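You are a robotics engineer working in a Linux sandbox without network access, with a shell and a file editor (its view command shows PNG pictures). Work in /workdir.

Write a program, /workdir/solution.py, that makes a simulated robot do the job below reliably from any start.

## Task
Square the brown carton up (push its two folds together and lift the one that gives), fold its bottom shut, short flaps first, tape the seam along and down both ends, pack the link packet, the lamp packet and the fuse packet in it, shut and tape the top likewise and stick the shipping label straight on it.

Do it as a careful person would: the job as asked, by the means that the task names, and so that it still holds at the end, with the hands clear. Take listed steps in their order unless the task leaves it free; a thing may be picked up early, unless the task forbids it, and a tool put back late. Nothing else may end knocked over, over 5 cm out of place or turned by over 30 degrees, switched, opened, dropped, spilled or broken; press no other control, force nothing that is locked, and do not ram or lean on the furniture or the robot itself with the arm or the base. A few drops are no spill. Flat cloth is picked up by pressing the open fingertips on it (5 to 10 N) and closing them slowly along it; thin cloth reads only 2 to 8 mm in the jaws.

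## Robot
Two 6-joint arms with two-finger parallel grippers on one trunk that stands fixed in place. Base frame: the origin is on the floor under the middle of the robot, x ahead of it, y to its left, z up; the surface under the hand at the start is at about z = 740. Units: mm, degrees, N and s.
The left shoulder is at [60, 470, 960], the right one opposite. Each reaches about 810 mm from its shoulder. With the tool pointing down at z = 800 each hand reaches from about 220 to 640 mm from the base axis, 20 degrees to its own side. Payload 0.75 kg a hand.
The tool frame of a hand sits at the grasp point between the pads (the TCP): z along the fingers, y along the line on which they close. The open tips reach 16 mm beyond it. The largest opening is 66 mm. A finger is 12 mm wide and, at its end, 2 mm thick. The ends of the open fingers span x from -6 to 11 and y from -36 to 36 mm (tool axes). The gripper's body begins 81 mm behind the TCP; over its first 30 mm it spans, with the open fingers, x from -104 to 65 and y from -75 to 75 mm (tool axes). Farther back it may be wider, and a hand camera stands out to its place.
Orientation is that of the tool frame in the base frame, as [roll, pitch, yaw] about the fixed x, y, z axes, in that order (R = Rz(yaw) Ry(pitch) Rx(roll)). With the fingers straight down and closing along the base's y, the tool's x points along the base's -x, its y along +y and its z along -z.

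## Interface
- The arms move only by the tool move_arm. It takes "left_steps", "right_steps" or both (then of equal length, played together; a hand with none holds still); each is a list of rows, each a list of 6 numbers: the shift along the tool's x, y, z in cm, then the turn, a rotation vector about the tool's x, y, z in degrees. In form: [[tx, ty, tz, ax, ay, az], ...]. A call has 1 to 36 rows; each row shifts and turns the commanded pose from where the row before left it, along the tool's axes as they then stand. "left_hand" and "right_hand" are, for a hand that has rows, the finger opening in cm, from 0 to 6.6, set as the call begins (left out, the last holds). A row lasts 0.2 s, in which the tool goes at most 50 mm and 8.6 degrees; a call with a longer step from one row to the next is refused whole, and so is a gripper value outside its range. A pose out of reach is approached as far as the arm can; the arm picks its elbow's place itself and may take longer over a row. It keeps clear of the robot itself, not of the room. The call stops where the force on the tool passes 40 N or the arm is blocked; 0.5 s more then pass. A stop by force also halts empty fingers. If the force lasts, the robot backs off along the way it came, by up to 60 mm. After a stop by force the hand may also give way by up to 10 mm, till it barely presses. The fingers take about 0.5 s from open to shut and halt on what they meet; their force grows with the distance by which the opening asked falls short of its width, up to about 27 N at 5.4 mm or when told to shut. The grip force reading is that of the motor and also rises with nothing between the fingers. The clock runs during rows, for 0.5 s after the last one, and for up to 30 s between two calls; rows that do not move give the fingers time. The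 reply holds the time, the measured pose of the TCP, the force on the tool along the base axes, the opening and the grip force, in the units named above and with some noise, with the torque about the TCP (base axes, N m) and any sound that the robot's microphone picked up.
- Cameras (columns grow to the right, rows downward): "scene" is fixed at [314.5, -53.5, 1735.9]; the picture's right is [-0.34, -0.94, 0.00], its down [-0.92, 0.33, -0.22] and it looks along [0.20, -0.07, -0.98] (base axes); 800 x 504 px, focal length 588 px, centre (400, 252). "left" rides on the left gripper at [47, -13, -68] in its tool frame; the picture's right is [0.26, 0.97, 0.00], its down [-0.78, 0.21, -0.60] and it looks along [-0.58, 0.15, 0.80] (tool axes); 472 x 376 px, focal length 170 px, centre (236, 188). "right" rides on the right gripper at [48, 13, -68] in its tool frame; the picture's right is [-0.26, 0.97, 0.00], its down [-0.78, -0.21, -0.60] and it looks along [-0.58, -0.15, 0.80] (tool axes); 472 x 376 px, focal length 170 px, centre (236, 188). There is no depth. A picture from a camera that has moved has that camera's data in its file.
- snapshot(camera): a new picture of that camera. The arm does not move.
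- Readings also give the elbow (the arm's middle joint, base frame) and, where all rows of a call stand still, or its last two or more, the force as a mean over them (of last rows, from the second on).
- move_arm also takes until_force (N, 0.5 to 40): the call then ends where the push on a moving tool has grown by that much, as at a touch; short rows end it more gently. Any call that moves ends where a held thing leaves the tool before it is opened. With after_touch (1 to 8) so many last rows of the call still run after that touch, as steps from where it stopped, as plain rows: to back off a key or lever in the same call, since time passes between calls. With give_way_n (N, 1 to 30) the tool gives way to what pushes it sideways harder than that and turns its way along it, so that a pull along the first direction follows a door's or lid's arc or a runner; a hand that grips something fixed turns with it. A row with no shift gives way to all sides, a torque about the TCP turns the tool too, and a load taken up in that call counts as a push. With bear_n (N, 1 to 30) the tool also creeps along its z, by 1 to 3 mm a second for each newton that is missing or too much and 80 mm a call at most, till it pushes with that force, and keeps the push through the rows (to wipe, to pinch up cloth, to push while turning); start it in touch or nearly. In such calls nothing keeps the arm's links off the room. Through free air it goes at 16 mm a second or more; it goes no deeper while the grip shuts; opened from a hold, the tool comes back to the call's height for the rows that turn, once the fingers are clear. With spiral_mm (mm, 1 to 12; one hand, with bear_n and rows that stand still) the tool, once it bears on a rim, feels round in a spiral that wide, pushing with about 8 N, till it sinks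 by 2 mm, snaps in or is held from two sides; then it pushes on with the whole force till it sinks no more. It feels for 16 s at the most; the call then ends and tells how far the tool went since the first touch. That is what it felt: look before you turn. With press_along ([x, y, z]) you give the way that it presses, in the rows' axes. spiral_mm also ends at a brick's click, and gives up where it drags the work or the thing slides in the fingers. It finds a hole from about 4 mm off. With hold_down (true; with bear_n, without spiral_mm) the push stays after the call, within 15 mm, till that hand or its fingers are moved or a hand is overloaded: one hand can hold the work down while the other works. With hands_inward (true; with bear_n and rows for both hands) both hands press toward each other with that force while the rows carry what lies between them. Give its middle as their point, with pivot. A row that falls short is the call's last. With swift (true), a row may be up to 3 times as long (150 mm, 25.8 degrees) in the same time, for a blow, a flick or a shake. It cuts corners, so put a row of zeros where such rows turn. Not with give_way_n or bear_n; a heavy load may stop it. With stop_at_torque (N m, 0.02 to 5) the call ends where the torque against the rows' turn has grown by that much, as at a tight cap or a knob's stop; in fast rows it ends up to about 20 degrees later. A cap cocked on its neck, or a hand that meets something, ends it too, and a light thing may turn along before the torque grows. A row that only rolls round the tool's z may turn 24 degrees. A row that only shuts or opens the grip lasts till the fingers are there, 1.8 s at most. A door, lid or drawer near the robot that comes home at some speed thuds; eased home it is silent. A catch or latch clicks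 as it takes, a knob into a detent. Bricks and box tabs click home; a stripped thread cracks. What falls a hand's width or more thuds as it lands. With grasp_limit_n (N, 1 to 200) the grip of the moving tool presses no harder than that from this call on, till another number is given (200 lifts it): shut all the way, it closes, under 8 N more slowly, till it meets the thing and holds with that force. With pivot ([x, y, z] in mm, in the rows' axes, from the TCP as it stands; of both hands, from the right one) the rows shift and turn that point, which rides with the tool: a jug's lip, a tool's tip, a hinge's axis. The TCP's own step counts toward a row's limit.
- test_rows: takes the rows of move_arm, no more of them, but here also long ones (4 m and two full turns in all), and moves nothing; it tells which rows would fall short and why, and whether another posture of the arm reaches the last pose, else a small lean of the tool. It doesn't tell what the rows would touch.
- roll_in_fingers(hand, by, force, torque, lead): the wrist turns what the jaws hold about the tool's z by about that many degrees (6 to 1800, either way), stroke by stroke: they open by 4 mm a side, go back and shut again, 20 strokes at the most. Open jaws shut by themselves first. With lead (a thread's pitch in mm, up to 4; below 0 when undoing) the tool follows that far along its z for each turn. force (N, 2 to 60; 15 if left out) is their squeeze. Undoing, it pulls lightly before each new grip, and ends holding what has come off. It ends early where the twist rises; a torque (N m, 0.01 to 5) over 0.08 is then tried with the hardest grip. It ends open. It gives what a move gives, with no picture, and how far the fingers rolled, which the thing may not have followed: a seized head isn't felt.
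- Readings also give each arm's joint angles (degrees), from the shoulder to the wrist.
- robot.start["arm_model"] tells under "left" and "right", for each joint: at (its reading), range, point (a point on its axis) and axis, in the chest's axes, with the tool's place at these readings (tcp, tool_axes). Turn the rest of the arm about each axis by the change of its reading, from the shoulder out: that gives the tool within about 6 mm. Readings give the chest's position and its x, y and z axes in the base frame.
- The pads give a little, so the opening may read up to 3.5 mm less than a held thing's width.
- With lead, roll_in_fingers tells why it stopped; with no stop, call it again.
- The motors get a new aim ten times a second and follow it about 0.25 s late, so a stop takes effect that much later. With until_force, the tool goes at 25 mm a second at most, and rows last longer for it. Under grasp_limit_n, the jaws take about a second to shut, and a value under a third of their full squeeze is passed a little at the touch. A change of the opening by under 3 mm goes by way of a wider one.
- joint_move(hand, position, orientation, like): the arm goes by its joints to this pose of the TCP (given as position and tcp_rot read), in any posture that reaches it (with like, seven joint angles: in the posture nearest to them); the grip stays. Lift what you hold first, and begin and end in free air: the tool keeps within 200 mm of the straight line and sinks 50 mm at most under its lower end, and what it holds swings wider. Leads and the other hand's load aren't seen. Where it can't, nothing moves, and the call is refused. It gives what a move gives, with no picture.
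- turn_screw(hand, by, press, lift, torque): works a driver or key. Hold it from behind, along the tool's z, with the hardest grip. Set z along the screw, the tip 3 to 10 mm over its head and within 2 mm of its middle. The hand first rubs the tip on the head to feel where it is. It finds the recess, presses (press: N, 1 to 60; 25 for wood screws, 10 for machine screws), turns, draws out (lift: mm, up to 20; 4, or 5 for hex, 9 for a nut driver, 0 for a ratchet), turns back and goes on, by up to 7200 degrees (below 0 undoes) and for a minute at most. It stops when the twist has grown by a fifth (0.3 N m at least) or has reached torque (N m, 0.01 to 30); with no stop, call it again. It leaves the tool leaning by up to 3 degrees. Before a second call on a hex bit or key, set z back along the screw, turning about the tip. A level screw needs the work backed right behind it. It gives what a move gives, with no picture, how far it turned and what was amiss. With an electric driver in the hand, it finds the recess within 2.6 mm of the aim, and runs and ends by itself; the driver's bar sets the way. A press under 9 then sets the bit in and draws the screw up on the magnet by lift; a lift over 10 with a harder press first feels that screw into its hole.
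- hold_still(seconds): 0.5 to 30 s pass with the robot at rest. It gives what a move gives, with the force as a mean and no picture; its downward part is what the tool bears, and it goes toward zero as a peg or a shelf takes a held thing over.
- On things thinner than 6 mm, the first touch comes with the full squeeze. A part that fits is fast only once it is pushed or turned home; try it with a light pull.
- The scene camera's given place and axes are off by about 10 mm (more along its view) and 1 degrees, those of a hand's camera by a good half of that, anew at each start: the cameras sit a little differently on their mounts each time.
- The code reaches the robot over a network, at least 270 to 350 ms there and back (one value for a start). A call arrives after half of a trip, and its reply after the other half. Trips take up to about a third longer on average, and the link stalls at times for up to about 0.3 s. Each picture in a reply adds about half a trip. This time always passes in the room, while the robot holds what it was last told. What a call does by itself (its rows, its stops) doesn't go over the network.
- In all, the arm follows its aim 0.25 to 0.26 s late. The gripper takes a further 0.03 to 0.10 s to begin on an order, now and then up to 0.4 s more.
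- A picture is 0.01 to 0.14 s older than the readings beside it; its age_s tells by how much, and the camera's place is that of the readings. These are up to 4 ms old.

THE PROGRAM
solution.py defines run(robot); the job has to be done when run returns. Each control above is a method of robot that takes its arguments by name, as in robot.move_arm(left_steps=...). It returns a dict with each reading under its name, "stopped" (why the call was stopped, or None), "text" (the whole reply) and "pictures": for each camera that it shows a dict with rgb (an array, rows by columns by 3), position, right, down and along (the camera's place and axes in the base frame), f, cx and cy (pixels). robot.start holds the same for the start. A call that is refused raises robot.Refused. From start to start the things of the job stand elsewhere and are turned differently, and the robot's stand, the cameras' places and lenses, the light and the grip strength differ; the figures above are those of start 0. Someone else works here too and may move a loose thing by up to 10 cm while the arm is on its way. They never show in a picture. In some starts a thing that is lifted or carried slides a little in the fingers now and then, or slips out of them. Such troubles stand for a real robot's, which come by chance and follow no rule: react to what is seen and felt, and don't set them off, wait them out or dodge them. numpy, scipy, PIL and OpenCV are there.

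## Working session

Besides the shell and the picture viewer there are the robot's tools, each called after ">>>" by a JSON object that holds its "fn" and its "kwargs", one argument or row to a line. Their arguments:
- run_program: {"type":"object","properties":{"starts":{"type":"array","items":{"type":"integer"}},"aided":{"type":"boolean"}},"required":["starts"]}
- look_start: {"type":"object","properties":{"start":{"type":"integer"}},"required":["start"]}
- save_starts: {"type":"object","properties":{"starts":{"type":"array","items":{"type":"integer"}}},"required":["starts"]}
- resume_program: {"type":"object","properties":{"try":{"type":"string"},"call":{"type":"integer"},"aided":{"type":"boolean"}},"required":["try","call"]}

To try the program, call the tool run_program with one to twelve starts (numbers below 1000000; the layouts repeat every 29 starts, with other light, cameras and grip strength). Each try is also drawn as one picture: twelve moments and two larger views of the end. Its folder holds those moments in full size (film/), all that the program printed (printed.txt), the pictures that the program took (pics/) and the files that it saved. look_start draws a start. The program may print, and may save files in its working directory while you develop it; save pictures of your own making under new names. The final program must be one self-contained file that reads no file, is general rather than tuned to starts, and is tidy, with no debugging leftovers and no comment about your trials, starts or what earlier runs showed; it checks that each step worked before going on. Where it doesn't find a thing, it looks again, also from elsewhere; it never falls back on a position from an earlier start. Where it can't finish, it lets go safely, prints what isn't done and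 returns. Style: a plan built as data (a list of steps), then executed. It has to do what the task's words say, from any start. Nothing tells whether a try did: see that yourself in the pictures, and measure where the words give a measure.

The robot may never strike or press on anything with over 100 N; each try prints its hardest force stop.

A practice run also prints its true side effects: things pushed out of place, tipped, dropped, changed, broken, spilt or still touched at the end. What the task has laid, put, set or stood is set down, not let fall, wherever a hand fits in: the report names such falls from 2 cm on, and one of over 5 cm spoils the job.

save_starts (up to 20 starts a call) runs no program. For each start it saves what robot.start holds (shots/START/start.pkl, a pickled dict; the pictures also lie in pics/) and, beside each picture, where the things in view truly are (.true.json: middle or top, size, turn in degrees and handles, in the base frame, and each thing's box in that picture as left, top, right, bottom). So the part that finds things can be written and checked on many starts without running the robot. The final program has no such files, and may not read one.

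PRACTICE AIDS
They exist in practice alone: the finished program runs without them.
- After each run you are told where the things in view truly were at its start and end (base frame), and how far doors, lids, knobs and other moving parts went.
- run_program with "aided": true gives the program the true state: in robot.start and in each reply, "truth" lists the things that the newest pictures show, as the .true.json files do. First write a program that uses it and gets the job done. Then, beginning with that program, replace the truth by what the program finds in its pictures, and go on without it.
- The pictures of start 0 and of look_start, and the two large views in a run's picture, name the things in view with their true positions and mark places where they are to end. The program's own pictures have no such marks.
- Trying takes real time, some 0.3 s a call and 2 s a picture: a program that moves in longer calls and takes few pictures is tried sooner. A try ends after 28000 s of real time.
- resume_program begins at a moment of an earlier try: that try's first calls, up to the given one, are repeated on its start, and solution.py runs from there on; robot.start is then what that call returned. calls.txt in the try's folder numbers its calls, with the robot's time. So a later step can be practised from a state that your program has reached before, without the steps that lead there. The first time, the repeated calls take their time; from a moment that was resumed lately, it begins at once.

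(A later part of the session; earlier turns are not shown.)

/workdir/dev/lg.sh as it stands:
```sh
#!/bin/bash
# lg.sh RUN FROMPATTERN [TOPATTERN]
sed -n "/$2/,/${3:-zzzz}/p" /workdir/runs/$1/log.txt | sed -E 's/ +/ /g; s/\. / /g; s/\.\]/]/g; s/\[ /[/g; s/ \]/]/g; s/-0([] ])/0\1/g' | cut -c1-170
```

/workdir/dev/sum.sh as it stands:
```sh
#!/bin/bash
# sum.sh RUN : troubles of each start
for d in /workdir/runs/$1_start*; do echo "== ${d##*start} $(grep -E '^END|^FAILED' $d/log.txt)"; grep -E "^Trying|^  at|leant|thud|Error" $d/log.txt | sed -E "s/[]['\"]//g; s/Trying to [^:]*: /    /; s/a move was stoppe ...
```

```bash
cd /workdir; dev/sum.sh 069 | cut -c1-170; grep " loc " runs/069_start177/log.txt | tail -16 | cut -c1-70; dev/lg.sh 069_start202 "STEP 7" | cut -c1-150 | head -14
```

```text
== 177 FAILED
  at square:167, push_folds:130, move:404, play:440 127
    row 2 (right hand): the arm was blocked (hand on something outside)
  at fold_far:117, catch_shorts:108, move:402, onward:186 209
    the left hand cannot reach 375. -95. 922..
  at fold_far:117, catch_shorts:94, reach:376 239
    the right hand cannot reach all that it has to.
  at fold_far:117, catch_shorts:94, reach:376 267
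    the right hand cannot reach all that it has to.
  at fold_far:117, catch_shorts:94, reach:376 294
    the right hand cannot reach all that it has to.
  at fold_far:117, catch_shorts:94, reach:376 321
    the right hand cannot reach all that it has to.
== 179 FAILED
  261 heard: snap, thud
  at check_tape:293 292
    tape is missing on the right end.
  at take_gun:146, <genexpr>:146, raise_gun:120, move:404 339
    row 5 (right hand): the force on the tool passed its limit at 44 N 
  at take_gun:146, <genexpr>:146, raise_gun:120, move:404 391
    row 5 (right hand): the force on the tool passed its limit at 50 N 
  at take_gun:146, <genexpr>:146, raise_gun:120, move:404 456
    row 5 (right hand): the force on the tool passed its limit at 49 N 
  at take_gun:146, <genexpr>:146, raise_gun:120, move:404 522
    row 5 (right hand): the force on the tool passed its limit at 45 N 
== 192 END call 508 t 950
== 193 END call 549 t 1031
  at make_room:164, pick_packet:188 60
    the lamp packet is not in the fingers.
== 194 END call 564 t 1053
== 195 END call 575 t 1044
  at make_room:164, pick_packet:190, move:404, play:440 78
    row 4 (left hand): the held thing left the tool
== 196 END call 527 t 1002
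== 197 END call 544 t 1005
== 198 END call 563 t 1010
== 201 END call 524 t 986
== 202 FAILED
  430 heard: thud
  at pack:254, reach:377, swing:355, follow:337 430
    row 1 (left hand): the held thing left the tool
  at pack:243, make_room:158, find:108 461
    cannot find the fuse.
  at pack:243, make_room:158, find:108 489
    cannot find the fuse.
  at pack:243, make_room:158, find:108 517
    cannot find the fuse.
== 206 FAILED
  at fold_far:117, catch_shorts:94, reach:376 426
    the left hand cannot reach all that it has to.
  at fold_far:117, catch_shorts:94, reach:376 440
    the left hand cannot reach all that it has to.
  at fold_far:117, catch_shorts:94, reach:376 453
    the left hand cannot reach all that it has to.
  at fold_far:117, catch_shorts:94, reach:376 481
    the left hand cannot reach all that it has to.
  at fold_far:117, catch_shorts:94, reach:376 511
    the left hand cannot reach all that it has to.
[175] loc stand:256 [ 395. -155.  -87.    0.   89.] 0.82
[183] loc carry:202 [ 395. -155.  -87.    0.   89.] 0.86
[194] loc carry:214 [ 427. -164.  -91.  -90.   89.] 0.75
[204] loc catch_shorts:96 [ 432. -163.  -91.  -90.   89.] 0.72
[222] loc stand:256 [ 431. -150.  -96.  -90.   87.] 0.85
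[226] loc carry:202 [ 431. -150.  -96.  -90.   87.] 0.63
[235] loc carry:214 [ 428. -162.  -86.  -90.   87.] 0.53
[249] loc stand:256 [ 439. -162.  -88.  -90.   87.] 0.82
[253] loc carry:202 [ 439. -163.  -88.  -90.   88.] 0.6
[263] loc carry:214 [ 427. -164.  -87.  -90.   87.] 0.61
[277] loc stand:256 [ 436. -164.  -89.  -90.   88.] 0.8
[281] loc carry:202 [ 436. -165.  -90.  -90.   89.] 0.61
[290] loc carry:214 [ 428. -163.  -87.  -90.   87.] 0.63
[304] loc stand:256 [ 436. -164.  -89.  -90.   88.] 0.82
[308] loc carry:202 [ 436. -164.  -89.  -90.   89.] 0.61
[317] loc carry:214 [ 424. -163.  -87.  -90.   87.] 0.62
STEP 7 pack the fuse packet call 412 t 793
DO stand packing 90 call 412 t 793
[415] loc stand:256 [356 -5 -93 90 87] 0.77
DO pack fuse call 415 t 793
[421] find fuse[395 228 -1] [0.87]
[424] find fuse[395 228 -1] [0.94]
[429] loc pack:253 [356 -5 -93 90 87] 0.9
 [430] heard: thud
 [430] stopped in row 1 (left hand): the held thing left the tool; the commanded pose is now the measured one
 at ['pack:254', 'reach:377', 'swing:355', 'follow:337'] 430
Trying to pack the fuse packet: a move was stopped: stopped in row 1 (left hand): the held thing left the tool; the commanded pose is now the measured
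DO stand packing 90 call 439 t 831
[442] loc stand:256 [356 -5 -93 90 87] 0.8
DO pack fuse call 442 t 831
```

```bash
cd /workdir; cat src/i_flaps.py
```

```text
# ---------------------------------------------------------------- folding the flaps
# Places and poses here are in the rim's frame. A side is -1 for near or left, 1 for far or right.

NEAR, FAR = -1, 1
HOLD = -25 * Z      # the left hand's push on the shut flaps
SPRUNG = 45.0       # a flap that has been shut springs back no farther than to this angle


def on_short(side, angle, r, off=0.0, y=0.0):
    """The tool with its fingertips on a short flap that is folded by angle, r from its hinge."""
    tilt = np.interp(angle, (0, 90, 122), (50, 42, 35))
    toe = angle < 90 - tilt
    point = (side * LONG / 2, y, -4) + spin(-Y * side * angle) @ (side * (CARD + off), 0, r + 10 * toe)
    return tips_at(point, tilted(tilt, 90 + 90 * side), TOE if toe else HEEL)


def on_long(side, x, angle, r, off=0.0):
    """A point on a long flap's outer face."""
    return (x, side * WIDE / 2, 0) + spin(X * side * angle) @ (0, side * (CARD + off), r)


def fork(short, near, off=0.0, out=0.0):
    """The left hand astride the near long flap, with its inner fingertip on the short flap."""
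    return about(-Y * WIDE / 2, -X * near) @ shifted(on_short(-1, short, 36, off, -WIDE / 2 - 1), -out * X)


def on_far(angle, off=0.0):
    return tips_at(on_long(FAR, 15, angle, 60 - angle / 15, off), spin(X * (angle / 6 - 30)) @ tilted(42, 180), HEEL)


def on_near(slant, tilt, angle, r, off=0.0):
    """The shut left fingers lie almost flat, so that reaching across the seam they hold both flaps."""
    return tips_at(on_long(NEAR, -25, angle, r, off + 2), tilted(tilt, slant, slant + 98))


class Folding(Squaring):
    """Shutting the upper end of the carton."""

    def flap_index(self, side):
        return FLAPS[self.upper_end].start + (0 if side == self.upper_end else 2)

    def flap(self, side):
        return self.carton[self.flap_index(side)]

    def bear(self, direction, force):
        return self.rim[:3, :3] @ direction * force

    def holding(self, angle, r, off=0.0):
        """The left hand on the near flap, as nearly square to the seam as it can reach, in the base frame."""
        tilt, farthest = (67, 82) if r > 40 else (48 - 5 * self.upper_end, r)
        slant = next((slant for slant in range(78, 48, -1) if self.left.postures(
            shifted(self.rim @ on_near(slant, tilt, 90, farthest), (5, -8, 0)))), 48)
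        return self.rim @ on_near(slant, tilt, angle, r, off)

    def hold_flaps(self, r):
        """Set the left fingers down on the shut flaps, r from the near hinge, and bear on them."""
        self.settle("left")
        self.move(left=self.holding(90, r, -2), push={"left": -8 * Z}, speed=30, rest=2)
        self.left.way_out = [self.holding(90, r, 55)]
        if self.left.lag()[2] < -9:
            raise Trouble("the left fingers have missed the flaps")
        self.left.anchor()
        self.move(push={"left": HOLD})
        self.make_up("left")

    def let_flaps_spring(self):
        """Take the upper long flaps to be as far open as they may be: from above, half shut looks like shut."""
        self.carton[FLAPS[self.upper_end]][::2] = np.minimum(self.carton[FLAPS[self.upper_end]][::2], SPRUNG)

    def fold_shorts(self):
        """Fold both short flaps in beyond square, so that they stay nearly shut."""
        self.let_flaps_spring()
        if self.flap(FAR) > 30:
            return
        angles = (0, 0, 10, 20, 30, 40, 50, 60, 75, 90, 105, 122)
        y = np.interp(self.carton[0], (385, 425), (0, -15))
        ways = {name: [self.rim @ on_short(side, a, 33, 20 * (k == 0), y) for k, a in enumerate(angles)]
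                for name, side in SIDE.items()}
        self.reach(**ways, left_hand=2.8, right_hand=2.8)
        self.settle(*HANDS)
        self.move(**ways, speed=50, rest=2, push={
            name: [self.bear(spin(-Y * side * a) @ X, -side * np.interp(a, (0, 20, 50, 90), (0, 9, 9, 6))) for a in angles]
            for name, side in SIDE.items()})
        if max(gap(arm.now, arm.aimed)[0] for arm in self.arms.values()) > 18:
            raise Trouble("a short flap does not fold")
        self.creased.add(self.upper_end)
        self.move(**{name: [self.rim @ on_short(side, a, 33, 10 * (a < 60)) for a in (90, 70, 55)]
                     for name, side in SIDE.items()}, push={name: 0 * Z for name in HANDS}, speed=60)
        self.carton[FLAPS[self.upper_end]][1::2] = 80

    def catch_shorts(self, onward):
        """Hold the short flaps down and tip the near long flap over them; the right hand is then to go onward."""
        near = self.flap(NEAR)
        self.reach(left=self.rim @ [fork(55, near, 10, 55), fork(91, near), fork(89, 42)],
                   right=self.rim @ [on_short(1, 55, 45, 10, 25), *onward], left_hand=2.8, right_hand=0)
        self.locate("left", flaps=3)
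        near = self.flap(NEAR)
        self.move(left=self.rim @ fork(55, near, 10, 45), right=self.rim @ on_short(1, 55, 45, 10, 25))
        self.settle(*HANDS)
        self.left.way_out = self.rim @ [fork(55, near, 10, 55)]
        self.move(left=self.rim @ fork(55, near, 10), speed=70)
        self.move(left=self.rim @ [fork(a, near) for a in (70, 91)],
                  right=self.rim @ [on_short(1, a, 45, 0, 25) for a in (70, 97)],
                  push={name: -2 * Z for name in HANDS}, speed=40, rest=1)
        self.move(push={"left": -(2 + 0.5 * np.clip(self.left.lag()[2], 0, 4)) * Z})
        self.move(left=self.rim @ fork(89, near), left_hand=0, grasp_limit_n=200, rest=3)
        self.left.way_out = self.rim @ [fork(89, 25, *away) @ pose(-9 * Y) for away in ((0, 0), (14, 3), (16, 58))]
        self.move(left=self.rim @ fork(89, 42), turn=20, rest=1)
        self.carton[self.flap_index(NEAR)] = 18
        self.move(right=shifted(self.right.aimed, 100 * Z), push={"right": 0 * Z})

    def fold_far(self):
        """Fold the far long flap and hold it. If it already lies over the short ones, they need no catching."""
        forked, far = self.flap(FAR) <= 30, self.flap(FAR)
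        way = [shifted(on_far(far, 15), 45 * Z), on_far(far, 10), on_far(90)]
        if forked:
            self.catch_shorts([shifted(way[0], 8 * Y), *way])
        else:
            self.reach(right=self.rim @ way, right_hand=0)
        self.move(right=self.rim @ way[:2])
        self.settle("right")
        yielded = 0 * Z
        for angles in np.split(np.linspace(far, 90, 9), 3):
            pushes = np.array([self.bear(spin(X * max(a - 10, 25)) @ Y, -9 * (a != far)) if forked else (far - a) / 5 * Z
                               for a in angles])
            self.move(right=[shifted(self.rim @ on_far(a), yielded) for a in angles], speed=25,
                      push={"right": pushes, "left": (pushes * (-0.75, -0.75, 0) - 3 * Z) * forked})
            yielded = self.left.lag() * (1, 1, 0) * forked
            if np.linalg.norm(yielded) > 22 or self.right.lag() @ self.rim[:3, 1] > 14:
                self.move(right=self.rim @ way[1::-1], push={name: 0 * Z for name in HANDS}, speed=80)
                raise Trouble("the far flap is stuck")
        self.move(push={"right": -20 * Z}, rest=1)
        if at(inv(self.rim) @ self.right.now, HEEL)[2] > 17:
            raise Trouble("the far flap does not fold")
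        self.carton[self.flap_index(FAR)] = 90
        if forked:
            self.move(left=self.rim @ fork(89, 25), push={"left": 0 * Z})
            self.move(left=self.left.way_out[0], left_hand=2.2, rest=1)
            self.move(left=self.left.way_out[1], speed=50)
            self.move(left=self.left.way_out[2], speed=50)
            if gap(self.left.now, self.left.aimed)[0] > 12:
                raise Trouble("the left fingers hang on the carton")
            self.left.way_out = []

    def fold_near(self):
        """Fold the near long flap, and end with the left fingers holding both down."""
        def near():
            return min(self.flap(NEAR), SPRUNG)

        def hover():
            return [shifted(self.holding(near(), 55, 30), 25 * Z), self.holding(near(), 55, 10), self.holding(90, 82),
                    self.holding(90, 20)]

        self.reach(left=hover(), left_hand=0)
        self.locate("left", flaps=8)
        self.reach(left=hover())
        self.move(left=hover()[1])
        self.settle("left")
        angles = np.linspace(near(), 90, 7)
        self.move(left=[self.holding(a, 55) for a in angles], speed=50, rest=1,
                  push={"left": [self.bear(spin(-X * a) @ Y, 7 * (a != angles[0])) for a in angles]})
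        self.move(left=[self.holding(90, 55, 14), self.holding(90, 82, 16)], push={"left": 0 * Z}, speed=50, rest=1)
        self.hold_flaps(82)
        self.move(push={"right": 0 * Z})
        self.move(right=self.rim @ [on_far(90, 30), tips_at((150, 0, 90), tilted(25, 180))], right_hand=6.6)
        self.carton[FLAPS[self.upper_end]] = 90
        self.locate("right", flaps=12)
        if min(self.flap(NEAR), self.flap(FAR)) < 72:
            raise Trouble("the long flaps are not held down")
        self.carton[FLAPS[self.upper_end]] = 90
```

```bash
cd /workdir; cat src/j_tape.py
```

```text
# ---------------------------------------------------------------- taping

PIVOT, GUN_GRIP, GUN_HEAD = np.array([3.0, 0, 11]), np.array([-85.0, -17, 28]), 153 * X
# The roller's way in the rim's frame: x, z, the hand's lean, the way it pushes (0 is along x, 90 down), how hard,
# and how far the roller then yields toward the gun's back, as the handle cants between the pads.
OVER_THE_TOP = ((90, 85, 45, 0, 0, 0), (-40, 70, 40, 0, 0, 0), (-138, 40, 28, 0, 0, 0), (-138, 0, 18, 0, 0, 0))
UP_THE_FIRST_END = ((-128, -55, 9, 0, 0, 0), (-114, -55, 5, 0, 9.5, 32), (-114, -20, 9, 0, 9.5, 32),
                    (-114, 4, 12, 0, 9.5, 32), (-110, 13, 14, 30, 10, 31), (-100, 16, 15, 65, 11, 29),
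                    (-86, 14, 15, 90, 13, 28))
ALONG_THE_SEAM = ((-50, 14, 26, 90, 13, 28), (101, 14, 33, 90, 12, 28), (123, 2, 40, 90, 0, 0),
                  (126, -6, 70, 180, 0, 0), (126, -11, 85, 180, 0, 0))
DOWN_THE_LAST_END = ((111, -29, 85, 180, 9.5, -25), (111, -14, 85, 180, 9.5, -25), (111, -60, 84, 180, 9.5, -25))
OFF_THE_BLADE = ((116, -52, 65, 180, 3, -20), (170, -45, 45, 180, 0, -20), (220, 40, 35, 180, 0, -20))


def gun_in_hand(numbers):
    """The gun's pose in the tool, from its shifts along the tool's x and z and its turns about y and x."""
    across, along, swing, pry = numbers
    return pose(PIVOT + (across, 0, along), spin((pry, swing, 0)) @ np.column_stack([Z, Y, -X])) @ pose(-GUN_GRIP)


def raising(place, angle, tilt, up=0.0):
    """The tool on the gun's handle while that is raised by angle about the head; it swivels between the pads."""
    return on_table(*place, up) @ tips_at(at(about(GUN_HEAD, Y * angle), GUN_GRIP), tilted(tilt, 0), PIVOT)


def tape_seen(view, rim, points):
    """For each point in the rim's frame, whether the picture shows it more orange than the card to both sides."""
    across = np.outer((-10, 0, 10, -50, -42, -34, 34, 42, 50), Y)
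    tone = sample(cv2.GaussianBlur(view.tone, (0, 0), 1.2), view.project(at(rim, np.array(points)[:, None] + across)))
    orange = tone[..., 0] - tone[..., 1]
    card = np.median(orange[:, 3:], 1)
    return (np.median(orange[:, :3], 1) > card + 0.16) & (card > 0.65)


class Taping(Folding):
    """Taping the upper end with the gun in the right hand, while the left one holds the carton."""

    def gauge_gun(self, pry=0.0):
        """Look how the gun, canted by about pry, sits in the hand; gives how far it has swung past the fingers' line.

        The end of the handle may be so near the lens that it shows almost black.
        """
        view = self.look("right")
        view.blockers = []
        view.maps["red"] = np.maximum(view.shows("red"), (view.tone[..., 0] > 0.75) & (view.tone[..., 2] < -1.3))
        orange, red = view.shows("tape") + view.votes("tape card", None), view.votes("red", None)

        def parts(numbers):
            return placed(GUN, self.right.now @ gun_in_hand(numbers))

        def merit(numbers):
            handle, roll, _, plate = (view.cover([part]) > 0 for part in parts(numbers))
            return orange[roll & ~plate & ~handle].sum() + 0.3 * red[handle].sum()

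        def fitted(guess):
            view.blockers = parts(guess)[3:]
            return fit([view], lambda p: parts(p)[:2], guess, (1, 3, 3, 1.5), "red tape card", None, (8, 5, 4))

        share, numbers = fitted(max(((0, 5, swing, pry) for swing in range(-36, 36)), key=merit))
        if share < 0.4:
            guesses = itertools.product((-6, 0, 6), range(-25, 56, 10), range(-36, 36, 3), [pry])
            slid = fitted(climb(merit, max(guesses, key=merit), (3, 6, 3, 0)))
            if slid[0] > share + 0.15:
                share, numbers = slid
        if share < 0.12 or not self.has_gun():
            raise Trouble("the gun does not sit right in the hand")
        self.right.held = placed(GUN, gun_in_hand(numbers))
        self.roller = pose(at(gun_in_hand(numbers * (1, 1, 1, 0)), (143, -51, 29)), spin(Y * numbers[2]))
        return numbers[2]

    def has_gun(self):
        return 19 < self.right.opening < 28

    def see_gun(self):
        """Look where the gun lies. Its home is where it was first seen, or where someone else has moved it."""
        before = self.places.get("gun")
        self.find("gun", hands=("right",))
        if self.gun_home is None or before is not None and np.linalg.norm(self.places["gun"][:2] - before[:2]) > 25:
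            self.gun_home = self.places["gun"][:3]

    def lay_gun_flat(self):
        """If the gun has come to stand on its edge, take it by the handle and lean it over onto its plate."""
        def leaning(yaw, most):
            T = lying_gun(self.places["gun"])
            tool = tips_at(at(T, GUN_GRIP) - 8 * Z, tilted(0, self.places["gun"][2] + yaw))
            foot, axis = np.r_[at(T, (35, 5, 6))[:2], TABLE], np.cross(T[:3, 2], Z)
            arc = [about(foot, axis * angle) @ tool for angle in np.linspace(0, most, 6)]
            return [shifted(tool, 90 * Z), *arc, arc[-1] @ pose(-70 * Z)]

        for _ in range(3):
            if "gun" not in self.places:
                self.see_gun()
            if len(self.places["gun"]) == 3:
                return
            way = max(itertools.starmap(leaning, itertools.product((0, 180), (52, 40))),
                      key=lambda way: min(15, self.right.room_on(way, self.things("gun"))))
            self.reach(right=way, right_hand=6.6)
            self.move(right=way[1], speed=80)
            self.settle("right")
            self.grip(6, 200, right=0)
            del self.places["gun"]
            self.move(right=way[2:-1])
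            self.grip(right=56)
            self.move(right=[way[-1], shifted(way[0], 50 * Z)], speed=80)
            self.grip(right=66)
        raise Trouble("the gun stands on its edge")

    def raise_gun(self):
        """Raise the gun by its handle; gives whether it is in the hand."""
        def way():
            return [raising(self.places["gun"][:3], *stop) for stop in (
                (0, 0, 75), (0, 0), (12, 0), (25, 0), (40, 5), (55, 14), (55, 20, 50))]

        if "gun" in self.places:
            self.reach(right=shifted(way()[0], 50 * Z), right_hand=6.6)
        self.see_gun()
        self.lay_gun_flat()
        self.reach(right=way())
        self.move(right=way()[1], right_hand=5, speed=80)
        self.settle("right")
        self.grip(6, 200, right=0)
        if self.has_gun():
            lift, self.taken["right"] = way()[2:], ("gun", self.places.pop("gun"))
            self.right.held = placed(GUN, gun_in_hand((0, 5, 0, 0)))
            self.move(right=lift, speed=90)
        if self.has_gun():
            return True
        self.leave_gun()
        return False

    def leave_gun(self):
        self.let_go("right", 50)
        self.move(right=raised(self.right.aimed, max(140, self.right.aimed[2, 3] - TABLE)), right_hand=6.6)
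        with contextlib.suppress(Trouble):
            self.see_gun()

    def take_gun(self):
        """Raise the gun, and tilt the hand till the gun's weight has swung it in line with the fingers.

        For a carton that stands farther off, it is to swing a little beyond, which brings the wrist nearer.
        """
        def aloft(tilt):
            return tips_at((535, self.taken["right"][1][1], TABLE + 300), tilted(tilt, 0))

        if not any(self.raise_gun() for _ in range(3)):
            raise Trouble("the gun does not stay in the fingers")
        tilt, wanted = 22, np.interp(self.carton[0], (355, 420), (-2, 10))
        for _ in range(4):
            self.move(right=aloft(tilt), rest=2)
            try:
                swing = self.gauge_gun()
            except Trouble:
                if not self.has_gun():
                    raise
                swing = -22
            if swing > wanted - 4:
                break
            tilt = min(62, tilt - swing + wanted)
        self.move(right=aloft(min(tilt, 22)))

    def put_gun_back(self):
        """Lay the gun down head first where it was found, unless it slips out of the hand before."""
        place, tilt = self.gun_home - 5 * X, 26 + spin_of(self.roller)[1]
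        self.right.spot = TIP
        way = [raising(place, *stop) for stop in ((64, tilt, 45), (64, tilt, -2), (56, 12, -2), (45, 0, -2),
                                                  (35, 0, -2), (25, 0, -2), (15, 0, -2), (7, 0, -2), (0, 0, -2))]
        try:
            if self.has_gun():
                self.reach(right=way, carrying=True)
                self.move(right=way, speed=80, rest=1, carrying=True)
        except Trouble:
            self.wait()
            if self.has_gun():
                raise
        self.leave_gun()

    def tidy_gun(self):
        """Put the gun back once more if it has slipped and come to lie elsewhere."""
        for _ in range(3):
            self.lay_gun_flat()
            if np.max(np.divide(gap(lying_gun(self.places["gun"]), lying_gun(self.gun_home)), (38, 24))) < 1:
                return
            self.take_gun()
            self.put_gun_back()
        raise Trouble("the gun does not come to lie where it was")

    def roller_poses(self, stops, offset=(0, 0, 0)):
        """Tool poses for the roller's stops; the gun leans more where the arm cannot hold it so steep."""
        def tool(x, z, lean, cant):
            roller = pose(np.add((x, 0, z), offset), spin(Y * lean) @ tilted(0, 90))
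            return self.rim @ roller @ inv(shifted(self.roller, cant * Y))

        def reachable(x, z, lean, cant):
            leans = (a for a in range(lean, lean + 14) if self.right.postures(tool(x, z, a - 0.7, cant)))
            return tool(x, z, next(leans, lean), cant)

        return [reachable(*stop[:3], stop[5]) for stop in stops]

    def roll(self, stops, offset=(0, 0, 0), speed=35.0):
        """Take the roller through its stops while the left hand bears against it; gives how far off it ends."""
        pushes = np.array([self.bear(spin(Y * way) @ X, force) for *_, way, force, _ in stops])
        self.move(right=self.roller_poses(stops, offset), speed=speed, rest=1,
                  push={"right": pushes, "left": HOLD - pushes[0] * (0.65, 0.65, 0)})
        return self.right.lag(self.right.spot) @ self.rim[:3, :3]

    def press_on(self, stop):
        """Press the roller on an end wall; gives the offset of its way at which it bears with the whole force."""
        offset, inward = np.zeros(3), spin(Y * stop[3]) @ X
        for _ in range(3):
            miss = self.roll([stop], offset)
            offset = offset + inward * max(miss @ inward, -3) - Y * 0.6 * (miss + offset)
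            if miss @ inward < 7:
                break
        return offset + inward * 3 * self.strips[self.upper_end]

    def cant(self):
        """How far the roller has yielded, judged by how far the handle pries the jaws open."""
        return np.interp(self.right.opening, (22.1, 22.5, 22.9, 24.2, 27), (13, 21.5, 26, 32, 41))

    def hold_aside(self):
        """Lift the left fingers and set them down by the near hinge, out of the gun's way."""
        self.move(push={"left": 0 * Z}, rest=1)
        self.move(left=[raised(self.left.aimed, self.rim[2, 3] - TABLE + 24), self.holding(90, 20, 15)], speed=70)
        with contextlib.suppress(Trouble):
            self.locate("right", skew=0)
        self.move(left=self.holding(90, 20, 15))
        self.hold_flaps(20)

    def tape_first_end(self):
        """Roll up the left end and over its edge; a roller that hangs back at the edge is taken over it higher."""
        offset, (x, *_, cant) = self.press_on(UP_THE_FIRST_END[1]), UP_THE_FIRST_END[-1]
        offset = offset - X * 1.5 * max(0, self.cant() - 32)
        for first in (2, 4, 4):
            if x + (offset + self.roll(UP_THE_FIRST_END[first:], offset, 25))[0] + cant - self.cant() > -97:
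                return
            offset = offset + (2, 0, 6)
        raise Trouble("the roller does not get over the edge")

    def tape_seam(self):
        self.hold_aside()
        if at(inv(self.rim) @ self.right.now, self.right.spot)[0] - self.cant() < -104:
            raise Trouble("the carton has slid from under the roller")
        with contextlib.suppress(Trouble):
            self.gauge_gun(-7)
        self.roll(ALONG_THE_SEAM)

    def tape_last_end(self):
        """Meet the right end well below its edge, roll up to that and then down, and pull the tape over the blade."""
        offset = self.press_on(DOWN_THE_LAST_END[0])
        self.roll(DOWN_THE_LAST_END[1:], offset + Z * (self.cant() - 20), 22)
        self.roll(OFF_THE_BLADE, speed=90)

    def tear_tape(self):
        """Take the gun away while the carton is held down, or the tape would drag that along."""
        self.move(push={"right": 0 * Z})
        if self.left.push[2] > HOLD[2] / 2:
            self.hold_aside()
        x = at(inv(self.rim) @ self.right.now, self.right.spot)[0]
        self.move(right=self.roller_poses(OVER_THE_TOP[:4 if x < -75 else 1 if x < 60 else 0][::-1] + OFF_THE_BLADE[-1:]))

    def lay_tape(self):
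        """One strip: up the left end, along the seam and down the right end."""
        self.reach(right=self.roller_poses(OVER_THE_TOP, 20 * Y)
                   + self.roller_poses(UP_THE_FIRST_END + ALONG_THE_SEAM + DOWN_THE_LAST_END))
        self.gauge_gun()
        self.move(right=self.roller_poses(OVER_THE_TOP, 20 * Y) + self.roller_poses(UP_THE_FIRST_END[:1]), speed=110)
        self.gauge_gun()
        self.right.spot = self.roller[:3, 3]
        self.roll(UP_THE_FIRST_END[:1])
        self.settle("right")
        try:
            self.tape_first_end()
            self.tape_seam()
            self.tape_last_end()
        except Trouble:
            self.tear_tape()
            raise
        self.strips[self.upper_end] += 1
        self.withdraw("left")

    def check_tape(self):
        """Each hand looks at its end wall; the seam may show in any picture."""
        self.reach(**{name: self.rim @ tips_at((side * 190, 0, 10), tilted(48, 90 + 90 * side))
                      for name, side in SIDE.items()}, left_hand=6.6, right_hand=6.6)
        self.locate(*HANDS, flaps=12)
        if min(self.flap(NEAR), self.flap(FAR)) < 72:
            raise Trouble("the flaps have come open")
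        self.carton[FLAPS[self.upper_end]] = 90
        views, depths = self.views(*HANDS), (11, 26, 46)[:3 if self.strips[self.upper_end] < 2 else 2]
        for view in views[1:]:
            if not tape_seen(view, self.rim, [(SIDE[view.name] * (LONG / 2 + CARD), 0, -d) for d in depths]).all():
                raise Trouble(f"tape is missing on the {view.name} end")
        seam = np.linspace((-90, 0, CARD), (90, 0, CARD), 10)
        seen = np.any([tape_seen(view, self.rim, seam) for view in views], 0)
        if not seen.all():
            self.park()
            if not (seen | tape_seen(self.look("scene"), self.rim, seam)).all():
                raise Trouble("tape is missing along the seam")
```

```bash
cd /workdir; cat src/z_job.py; cat src/g_carton.py
```

```text
# ---------------------------------------------------------------- the job

class Job(Packing, Taping, Labelling):
    def __init__(self, robot):
        super().__init__(robot)
        self.stations, self.squeezes, self.labelled = {}, 0, False
        self.gun_home = None
        self.packed, self.roller, self.strips = [], np.eye(4), collections.Counter()

    def recover(self, for_good=False):
        """After a mishap: put down what is held and bring the hands clear. The label is kept for another try."""
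        self.wait()
        for hand, arm in self.arms.items():
            name = self.taken.get(hand, [None])[0]
            if name == "gun" and arm.opening < 12 or name in PACKETS and not self.has_packet(hand):
                self.let_go(hand, arm.opening + 30)
            elif not name and self.carton is not None and arm.push[2] > HOLD[2] / 2:
                self.grip(**{hand: arm.opening + 20})
        if self.left.push[2] < HOLD[2] / 2 and self.creased:
            self.let_flaps_spring()
        self.withdraw(*HANDS)
        for hand, (name, place) in list(self.taken.items()):
            if name in PACKETS:
                self.set_packet(name, hand, place)
            elif name == "gun":
                self.put_gun_back()
            elif for_good:
                self.put_label_back()
        self.park()


# A step's actions, each with its arguments, are begun again from the first one if any of them fails.
Step = collections.namedtuple("Step", "what actions tries", defaults=(4,))
SHUT_AND_TAPE = [(Job.fold_shorts,), (Job.fold_far,), (Job.fold_near,), (Job.take_gun,), (Job.lay_tape,),
                 (Job.put_gun_back,), (Job.check_tape,)]
PLAN = [
    Step("look the table over", [(Job.survey,), (Job.choose_stations,)]),
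    Step("lay the packets aside", [(Job.make_room,)]),
    Step("square the carton up", [(Job.square,)], tries=6),
    Step("shut and tape its bottom", [(Job.stand, "taping", -90), *SHUT_AND_TAPE], tries=5),
    Step("turn it over", [(Job.stand, "packing", 90)]),
    *(Step(f"pack the {name} packet", [(Job.stand, "packing", 90), (Job.pack, name)]) for name in PACKETS),
    Step("shut and tape its top", [(Job.stand, "taping", 90), *SHUT_AND_TAPE], tries=5),
    Step("lay the label on", [(Job.lay_label,)]),
    Step("press the label on and see that it is straight", [(Job.press_label,), (Job.check_label,)], tries=2),
    Step("see that the tape gun lies where it was", [(Job.tidy_gun,)], tries=2),
    Step("bring the hands clear", [(Job.park,)]),
]


def attempt(job, step):
    """Try a step till it has worked; gives whether it has."""
    mishaps = (Trouble, job.robot.Refused, ArithmeticError, LookupError, ValueError)
    for tried in range(1, step.tries + 1):
        try:
            for action, *arguments in step.actions:
                action(job, *arguments)
            return True
        except mishaps as error:
            print(f"Trying to {step.what}: {error}.")
        for _ in range(2):
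            with contextlib.suppress(*mishaps):
                job.recover(for_good=tried == step.tries)
                break
    return False


def run(robot):
    job = Job(robot)
    for done, step in enumerate(PLAN):
        if not attempt(job, step):
            print("Not done: " + "; ".join(rest.what for rest in PLAN[done:]) + ".")
            return
    print("The carton is packed, taped and labelled.")
# ---------------------------------------------------------------- squaring and turning the carton

# What the carton sweeps as it is squared, and where the left hand lies meanwhile, from the flat carton's middle.
SQUARING_ROOM = Solid([(x, y, z) for x, z in ((-170, 0), (170, 0), (170, 150), (-230, 150), (-288, 76))
                       for y in (-120, 120)])
LEFT_LANE = Solid([(x, side * y, z) for x, y in ((-170, 50), (-240, 80), (-295, 80), (-335, 36))
                   for side in (1, -1) for z in (0, 100)])


def stop(x, tilt, up=0.0):
    """The left hand with its fingertips on the table, in the frame of the left fold."""
    return tips_at((x, 0, 10 * np.sin(np.radians(tilt)) + up), tilted(tilt, 0), TOE)


def clamp(middle, out, roll, tilt, up):
    """Both hands' poses with the open fingertips against the carton's two end walls."""
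    frame = middle @ pose(Y * up, spin(X * roll))
    return {name: frame @ tips_at(X * side * (LONG / 2 + CARD + out), tilted(tilt, 90 + 90 * side), TOE)
            for name, side in SIDE.items()}


class Squaring(Bench):
    """Bringing the flat carton into shape, and turning it over."""

    @property
    def left_fold(self):
        """On the table under the left fold of the lying carton: x toward the right fold."""
        return carton_model(self.carton)[1][0][1] @ pose(-CARD * Z)

    def choose_stations(self):
        """Where the carton is worked on: clear of feeder and gun, and near the robot, where both arms reach."""
        others = self.things("carton", *PACKETS)

        def cost(place):
            T = on_table(*place)
            parts = [(SQUARING_ROOM, T), (LEFT_LANE, T)] + open_hand(T @ tips_at((190, 0, 5), tilted(30, 180, 90)), 15)
            room = min(clearance(parts, others), clearance(others, parts), at(inv(self.table), T[:3, 3])[0] - 40)
            return 20 * max(0, 18 - room) + abs(place[0] - 365) + abs(place[1] - min(-160, left_edge - 436)) / 2

        (edge, left_edge), feeder = self.table[:2, 3], skin(parts_of("label", self.places["label"]))[:, 0].min()
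        taping = np.clip(edge + 92, 368, max(425, edge + 80))
        self.stations = {
            "flat": np.array(min(itertools.product(range(300, 420, 5), range(-195, -100, 5), [-90.0]), key=cost)),
            "turning": np.array([max(np.clip(feeder - 92, 355, 392), edge + 95), -165, -90.0]),
            "taping": np.array([taping, np.interp(taping, (380, 425), (-178, -162)), -90.0]),
            "packing": np.array([min(max(355, edge + 60), feeder - 92), -5, -90.0])}

    def sliding_ways(self):
        """Fingertip poses that slide the flat carton to its place or, if the left hand is too far, nearer to that."""
        def way(place, spot, R):
            frames = [on_table(*between) for between in np.linspace(self.carton[PLACE], place, 9)]
            return [tips_at(at(T, spot), R, HEEL) for T in [shifted(frames[0], 40 * Z)] + frames]

        for x, y, tilt, toward in itertools.product((-70, -135), (0, -80, 80), (25, 38), (-80, -45)):
            left = way(self.stations["flat"], (x, y, 12), tilted(tilt, toward))
            if self.left.entry(left) is not None and min(
                    clearance(open_hand(tool), self.things("carton") + [(BEAM, pose(8 * X))]) for tool in left) > 8:
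                return {"left": left, "right": way(self.stations["flat"], (150, 0, 12), tilted(12, 60))}
        step = (self.stations["flat"] + 15 * Y - self.carton[PLACE]) * (1, 1, 0)
        return {"right": way(self.carton[PLACE] + step * min(1, 70 / np.linalg.norm(step)), (60, 0, 12), tilted(8, 0))}

    def lay_straight(self):
        """Slide the flat carton to the place for squaring."""
        for _ in range(7):
            self.park()
            self.locate(*HANDS, skew=0)
            if abs((self.carton[PLACE] - self.stations["flat"]) / (10, 12, 5)).max() < 1:
                return
            ways = self.sliding_ways()
            self.reach(**ways, **{name + "_hand": 0 for name in ways})
            if self.locate(skew=0) > 15:
                continue
            self.move(**{name: way[1] for name, way in ways.items()}, speed=60)
            self.move(push={name: -14 * Z for name in ways})
            self.move(**{name: way[2:] for name, way in ways.items()}, speed=70, rest=2, push={
                name: 5.5 * unit(np.diff(np.array(way)[1:, :3, 3], axis=0)) - 14 * Z for name, way in ways.items()})
            self.carton[PLACE] = self.stations["flat"]
            self.withdraw(*ways)
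        raise Trouble("the flat carton does not come to lie straight")

    def brace(self, tilt, right, opening):
        """Set the left fingertips on the table against the left fold, and bring the right hand to its first pose.

        right gives that hand's poses in the frame of the fold, which is returned.
        """
        self.reach(left=self.left_fold @ [stop(-25, tilt, 60), stop(0, tilt), stop(0, 55)],
                   right=self.left_fold @ right, left_hand=6.6, right_hand=6.6)
        if self.locate(*HANDS, skew=0.1) > 15:
            raise Trouble("the carton has moved")
        self.move(left=self.left_fold @ stop(-16, tilt, 8), right=self.left_fold @ right[1],
                  right_hand=opening / 10, speed=70)
        self.settle(*HANDS)
        return self.left_fold

    def push_folds(self):
        """Push the two folds together and lift the right one as it gives, till the walls lean the other way.

        Each hand rests on the table so that its pushing edge is as high as the hinge of its fold.
        """
        opening = (15.5, 14.5, 16.0, 13.5)[self.squeezes % 4]
        edge = TIP + Y * (opening / 2 + 0.6)

        def right(skew, out=0.0, up=0.0):
            return tips_at(LONG * X + spin(-Y * skew) @ X * WIDE + (out, 0, CARD + up), tilted(30, 180, 90), edge)

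        def squeeze(force, slope, down=8.0):
            along = fold[:3, :3] @ spin(-Y * slope) @ X
            return {"left": min(force, 19) * along * (1, 1, 0) - down * Z, "right": -force * along}

        def span():
            return np.linalg.norm(at(self.left.now, TOE) - at(self.right.now, edge))

        self.squeezes += 1
        fold = self.brace(23, [right(0, 20, 60), right(0, 12, 14), right(FLAT_SKEW), right(118)], opening)
        self.move(left=fold @ stop(-8, 23), right=fold @ right(FLAT_SKEW, 8),
                  push={name: -3 * Z for name in HANDS}, speed=30, rest=3)
        if self.right.force[2] > 11:
            self.make_up("right", 3)
        self.move(left=fold @ stop(2, 23), right=fold @ right(FLAT_SKEW, -2), push=squeeze(13, 14, 3), speed=15, rest=2)
        flat = span()
        self.move(right=[fold @ pose(R=spin(-Y * a)) @ right(FLAT_SKEW) for a in (5, 10)],
                  push=squeeze(13, 11), speed=50, rest=1)
        for force in range(16, 35, 3):
            if span() < flat - 5:
                break
            if force > 31:
                self.move(push=squeeze(8, 11))
                self.move(right=fold @ right(FLAT_SKEW), speed=50)
                raise Trouble("the folds do not give")
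            self.move(push=squeeze(force, 11), rest=1)
        skews = np.linspace(36, 118, 8)
        self.move(left=[fold @ stop(0, np.interp(a, (20, 95), (28, 55))) for a in skews],
                  right=[fold @ right(a, 0, -1) for a in skews], speed=50, rest=2,
                  push=by_hand([squeeze(np.interp(a, (36, 75), (11, 5)), 0.4 * a) for a in skews]))
        self.move(right=[fold @ right(a) for a in (105, 92, 80)], push=squeeze(0, 0, 0), speed=60)
        self.move(left=fold @ [stop(-20, 55, 8), stop(-70, 45, 100)], right=fold @ [right(70, 25, 10), right(70, 70, 50)])
        self.carton = np.r_[at(fold, (112, 0, 0))[:2], self.carton[2], 0, 80, np.zeros(8)]

    def overbend(self):
        """Take the upper right edge between two fingers well beyond square and back, so that the creases yield."""
        def top(skew, up=0.0):
            corner = LONG * X + spin(-Y * skew) @ X * WIDE + Z * (2 * CARD + up)
            return tips_at(corner - 24 * X, tilted(np.interp(skew, (100, 145), (25, 5)), 180, 90), TIP + 22 * Y)

        def bend(angles):
            angles = np.linspace(*angles, int(abs(angles[1] - angles[0]) / 9) + 2)
            self.move(right=[fold @ top(a) for a in angles], speed=70, rest=2,
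                      push={"right": [-np.interp(a, (70, 110), (3, 8)) * Z for a in angles]})

        start, halfway, skew = self.carton[SKEW], 116, 141
        fold = self.brace(55, [top(start, 50), top(start, 25), top(90), top(skew)], 44)
        self.move(left=fold @ stop(-5, 55, 6), right=fold @ top(start, 8), speed=40)
        self.move(left=fold @ stop(-5, 55), right=fold @ top(start), push={"left": -8 * Z, "right": -3 * Z}, speed=40)
        bend((start, halfway))
        self.move(left=fold @ [stop(-15, 55, 8), stop(-150, 55, 120)], push={"left": 0 * Z})
        bend((halfway, skew))
        self.wait(1.5)
        self.move(right=[fold @ top(a) for a in np.linspace(skew, 90, 6)] + [fold @ top(90, 50)], speed=70,
                  push={"right": [-force * Z for force in (6, 5, 4, 3, 1, 0, 0)]})
        self.move(right=fold @ tips_at((320, 0, 200), tilted(20, 180, 90)), right_hand=6.6)
        self.carton[:2], self.carton[SKEW] = at(fold, (100, 0, 0))[:2], 90

    def square(self):
        self.locate(*HANDS, skew=15)
        if self.carton[SKEW] == FLAT_SKEW:
            self.lay_straight()
            self.push_folds()
            self.locate(*HANDS, skew=15)
        if self.carton[SKEW] == FLAT_SKEW:
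            raise Trouble("the carton has stayed flat")
        for _ in range(4):
            if self.carton[SKEW] > 87:
                break
            self.overbend()
            self.locate(*HANDS, skew=15)
        if abs(self.carton[SKEW] - 90) > 7:
            raise Trouble(f"the carton's corners stand at {self.carton[SKEW]:.0f} degrees")

    def carry(self, place, roll, first=0.0, tilt=40.0, up=10.0, force=10.0):
        """Clamp the carton between both hands, turn it to a roll about its length and set it down at a place.

        The hands begin rolled by about first, lean by tilt and hold it by up toward its top.
        """
        def way():
            states = np.linspace(self.carton, np.r_[place, roll, self.carton[SKEW:]], 7)
            middles = [shifted(carton_model(state)[0], 14 * Z) for state in states]
            return [self.middle] + middles + [shifted(middles[-1], -14 * Z)]

        def hands(middle, out=0.0, height=0.0, more=0.0):
            return clamp(shifted(middle, height * Z), out, first + more - before, tilt, up)

        def ways(more=0.0):
            return by_hand([hands(self.middle, 35, 70, more)] + [hands(middle, more=more) for middle in way()])

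        def room(more):
            return [min(0, *(self.arms[name].room_on(pose(off * X) @ poses, self.things("carton"))
                             for name, poses in ways(more).items())) for off in (0, 12)]

        before = self.carton[ROLL]
        first += max((0, 10, 20, -10, 30, 40, -20), key=room)
        self.reach(**ways(), left_hand=6.6, right_hand=6.6)
        if self.locate(*HANDS) > 20:
            raise Trouble("the carton has moved")
        middles = way()
        self.move(**hands(middles[0], 15))
        self.settle(*HANDS)
        self.move(**hands(middles[0]), speed=40)
        squeezes = [{"left": force * middle[:3, 0], "right": -force * middle[:3, 0]} for middle in middles]
        self.move(push=squeezes[0], rest=1)
        self.move(**by_hand([hands(middle) for middle in middles]), push=by_hand(squeezes), speed=55, turn=15, rest=1)
        self.carton[:4] = *place, roll
        self.move(push={name: 0 * Z for name in HANDS})
        self.move(**by_hand([hands(middles[-1], 30), hands(middles[-1], 40, 70)]), speed=80)
        self.locate(*HANDS, skew=3, rolls={before} - {roll})

    def slide_open(self, place):
        """While both its ends are open the carton is too limp to clamp: slide it square by its upper short flaps.

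        The left hand bends its flap a little outward, or it would not reach.
        """
        def way(name, tilt):
            side, states = SIDE[name], np.linspace(self.carton, np.r_[place, -90, 92, np.zeros(8)], 7)
            pinch = pose(R=spin(X * 10 * (name == "left"))) @ tips_at(
                (WIDE / 2, -52, -CARD / 2), aim(spin(-Z * side * tilt) @ Y, x=Y))
            poses = [carton_model(state)[1][6 - side][1] @ pinch for state in states]
            return [poses[0] @ pose(-70 * Z), *poses, poses[-1] @ pose(-70 * Z)]

        def ways(part):
            return {name: way(name, tilt)[part] for name, tilt in tilts.items()}

        tilts = {name: tilt for name, arm in self.arms.items() for tilt in (48, 40, 30, 20)
                 if arm.entry([shifted(tool, (5, -8, 0)) for tool in way(name, tilt)]) is not None}
        if not tilts:
            raise Trouble("the carton stands out of reach")
        self.reach(**ways(slice(None)), **{name + "_hand": 6.6 for name in tilts})
        if self.locate(*HANDS, skew=4) > 20:
            raise Trouble("the carton has moved")
        self.move(**ways(slice(2)), speed=60)
        self.settle(*tilts)
        self.grip(4, 200, **dict.fromkeys(tilts, 0))
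        self.move(**ways(slice(2, -1)), speed=40, turn=15, rest=2)
        self.settle(*tilts, within=4, tries=1)
        self.grip(**dict.fromkeys(tilts, 66))
        self.move(**ways(-1), speed=80)
        self.carton[PLACE], self.carton[SKEW] = place, 88
        self.locate(*HANDS, skew=8)

    def is_at(self, station):
        return self.carton[ROLL] != 0 and np.linalg.norm((self.carton[PLACE] - self.stations[station])[:2]) < 50

    def stand(self, station, roll):
        """Have the carton stand at a station: bottom up with a roll of -90, upright with 90."""
        place, turning = self.stations[station], self.stations["turning"]
        turns = {(0, -90): (place, -90, 45), (-90, 90): (turning, 0, -55), (0, 90): (turning, 90, -65)}
        before = self.carton[ROLL]
        self.locate(*HANDS, flaps=12 * (before == roll), rolls={0, before or roll} - {before})
        for _ in range(6):
            if self.carton[ROLL] != roll:
                self.carry(*turns[self.carton[ROLL], roll], tilt=72, up=6 * (self.carton[ROLL] == 0 < roll), force=6)
            elif abs((self.carton[:SKEW + 1] - (*place, roll, 90)) / (9, 12, 5, 1, 9)).max() < 1:
                return
            elif self.creased:
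                self.carry(place, roll, force=10 + 2 * len(self.packed))
            else:
                self.slide_open(place)
        raise Trouble("the carton does not come to stand where it should")
```

```bash
cd /workdir; dev/lg.sh 069_start179 "DO lay_tape" | cut -c1-220 | head -90
```

```text
DO lay_tape call 239 t 479
[241] gun _gun:195 roller [3.7 -34 244] swing 0.6 w21.6
[243] gun _gun:195 roller [3.2 -34 244.4] swing 0.3 w21.6
 [248] heard: rip, rip, rip, rip
[252] loc hold_aside:226 [367 -177 -93 -90 89] 0.93
[259] gun _gun:195 roller [-4.7 -34 245.3] swing -1.6 w22.0
 [260] heard: rip, rip, rip, rip, rip, rip
 [261] heard: snap, thud
 [261] stopped in row 24 (right hand): the held thing left the tool; the commanded pose is now the measured one
DO put_gun_back call 268 t 548
[282] find gun[388 -385 -91] [0.17]
DO check_tape call 282 t 565
[289] loc check_tape:286 [364 -177 -93 -90 89] 0.71
 at ['check_tape:293'] 292
Trying to shut and tape its bottom: tape is missing on the right end.
DO stand taping -90 call 299 t 594
[302] loc stand:256 [365 -176 -93 -90 89] 0.83
DO fold_shorts call 302 t 594
DO fold_far call 302 t 594
DO fold_near call 308 t 611
[313] loc fold_near:155 [367 -177 -93 -90 88] 0.89
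[325] loc fold_near:167 [365 -176 -92 -90 89] 0.84
DO take_gun call 325 t 642
[337] find gun[388 -386 -91] [0.15]
 [339] stopped in row 5 (right hand): the force on the tool passed its limit at 44 N (the readings are from after the stop); the commanded pose is now the measured one
 at ['take_gun:146', '<genexpr>:146', 'raise_gun:120', 'move:404'] 339
Trying to shut and tape its bottom: a move was stopped: stopped in row 5 (right hand): the force on the tool passed its limit at 44 N (the readings are from after the sto
DO stand taping -90 call 351 t 693
[354] loc stand:256 [372 -171 -91 -90 89] 0.88
DO fold_shorts call 354 t 693
DO fold_far call 354 t 693
DO fold_near call 360 t 708
[365] loc fold_near:155 [373 -171 -90 -90 88] 0.89
[377] loc fold_near:167 [372 -170 -90 -90 88] 0.89
DO take_gun call 377 t 739
[389] find gun[388 -386 -91] [0.17]
 [391] stopped in row 5 (right hand): the force on the tool passed its limit at 50 N (the readings are from after the stop); the commanded pose is now the measured one
 at ['take_gun:146', '<genexpr>:146', 'raise_gun:120', 'move:404'] 391
Trying to shut and tape its bottom: a move was stopped: stopped in row 5 (right hand): the force on the tool passed its limit at 50 N (the readings are from after the sto
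DO stand taping -90 call 403 t 791
[406] loc stand:256 [380 -167 -89 -90 89] 0.83
[410] loc carry:202 [381 -167 -89 -90 89] 0.8
[419] loc carry:214 [373 -176 -88 -90 89] 0.77
DO fold_shorts call 419 t 811
DO fold_far call 419 t 811
DO fold_near call 425 t 826
[430] loc fold_near:155 [373 -176 -88 -90 89] 0.9
[442] loc fold_near:167 [373 -175 -88 -90 88] 0.89
DO take_gun call 442 t 856
[454] find gun[388 -385 -91] [0.13]
 [456] stopped in row 5 (right hand): the force on the tool passed its limit at 49 N (the readings are from after the stop); the commanded pose is now the measured one
 at ['take_gun:146', '<genexpr>:146', 'raise_gun:120', 'move:404'] 456
Trying to shut and tape its bottom: a move was stopped: stopped in row 5 (right hand): the force on the tool passed its limit at 49 N (the readings are from after the sto
DO stand taping -90 call 468 t 906
[471] loc stand:256 [380 -171 -87 -90 89] 0.86
[475] loc carry:202 [380 -171 -87 -90 89] 0.81
[484] loc carry:214 [371 -176 -88 -90 89] 0.81
DO fold_shorts call 484 t 927
DO fold_far call 484 t 927
DO fold_near call 490 t 942
[495] loc fold_near:155 [371 -177 -88 -90 88] 0.91
[508] loc fold_near:167 [372 -174 -87 -90 88] 0.89
DO take_gun call 508 t 973
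[520] find gun[388 -386 -91] [0.15]
 [522] stopped in row 5 (right hand): the force on the tool passed its limit at 45 N (the readings are from after the stop); the commanded pose is now the measured one
 at ['take_gun:146', '<genexpr>:146', 'raise_gun:120', 'move:404'] 522
Trying to shut and tape its bottom: a move was stopped: stopped in row 5 (right hand): the force on the tool passed its limit at 45 N (the readings are from after the sto
FAILED
```

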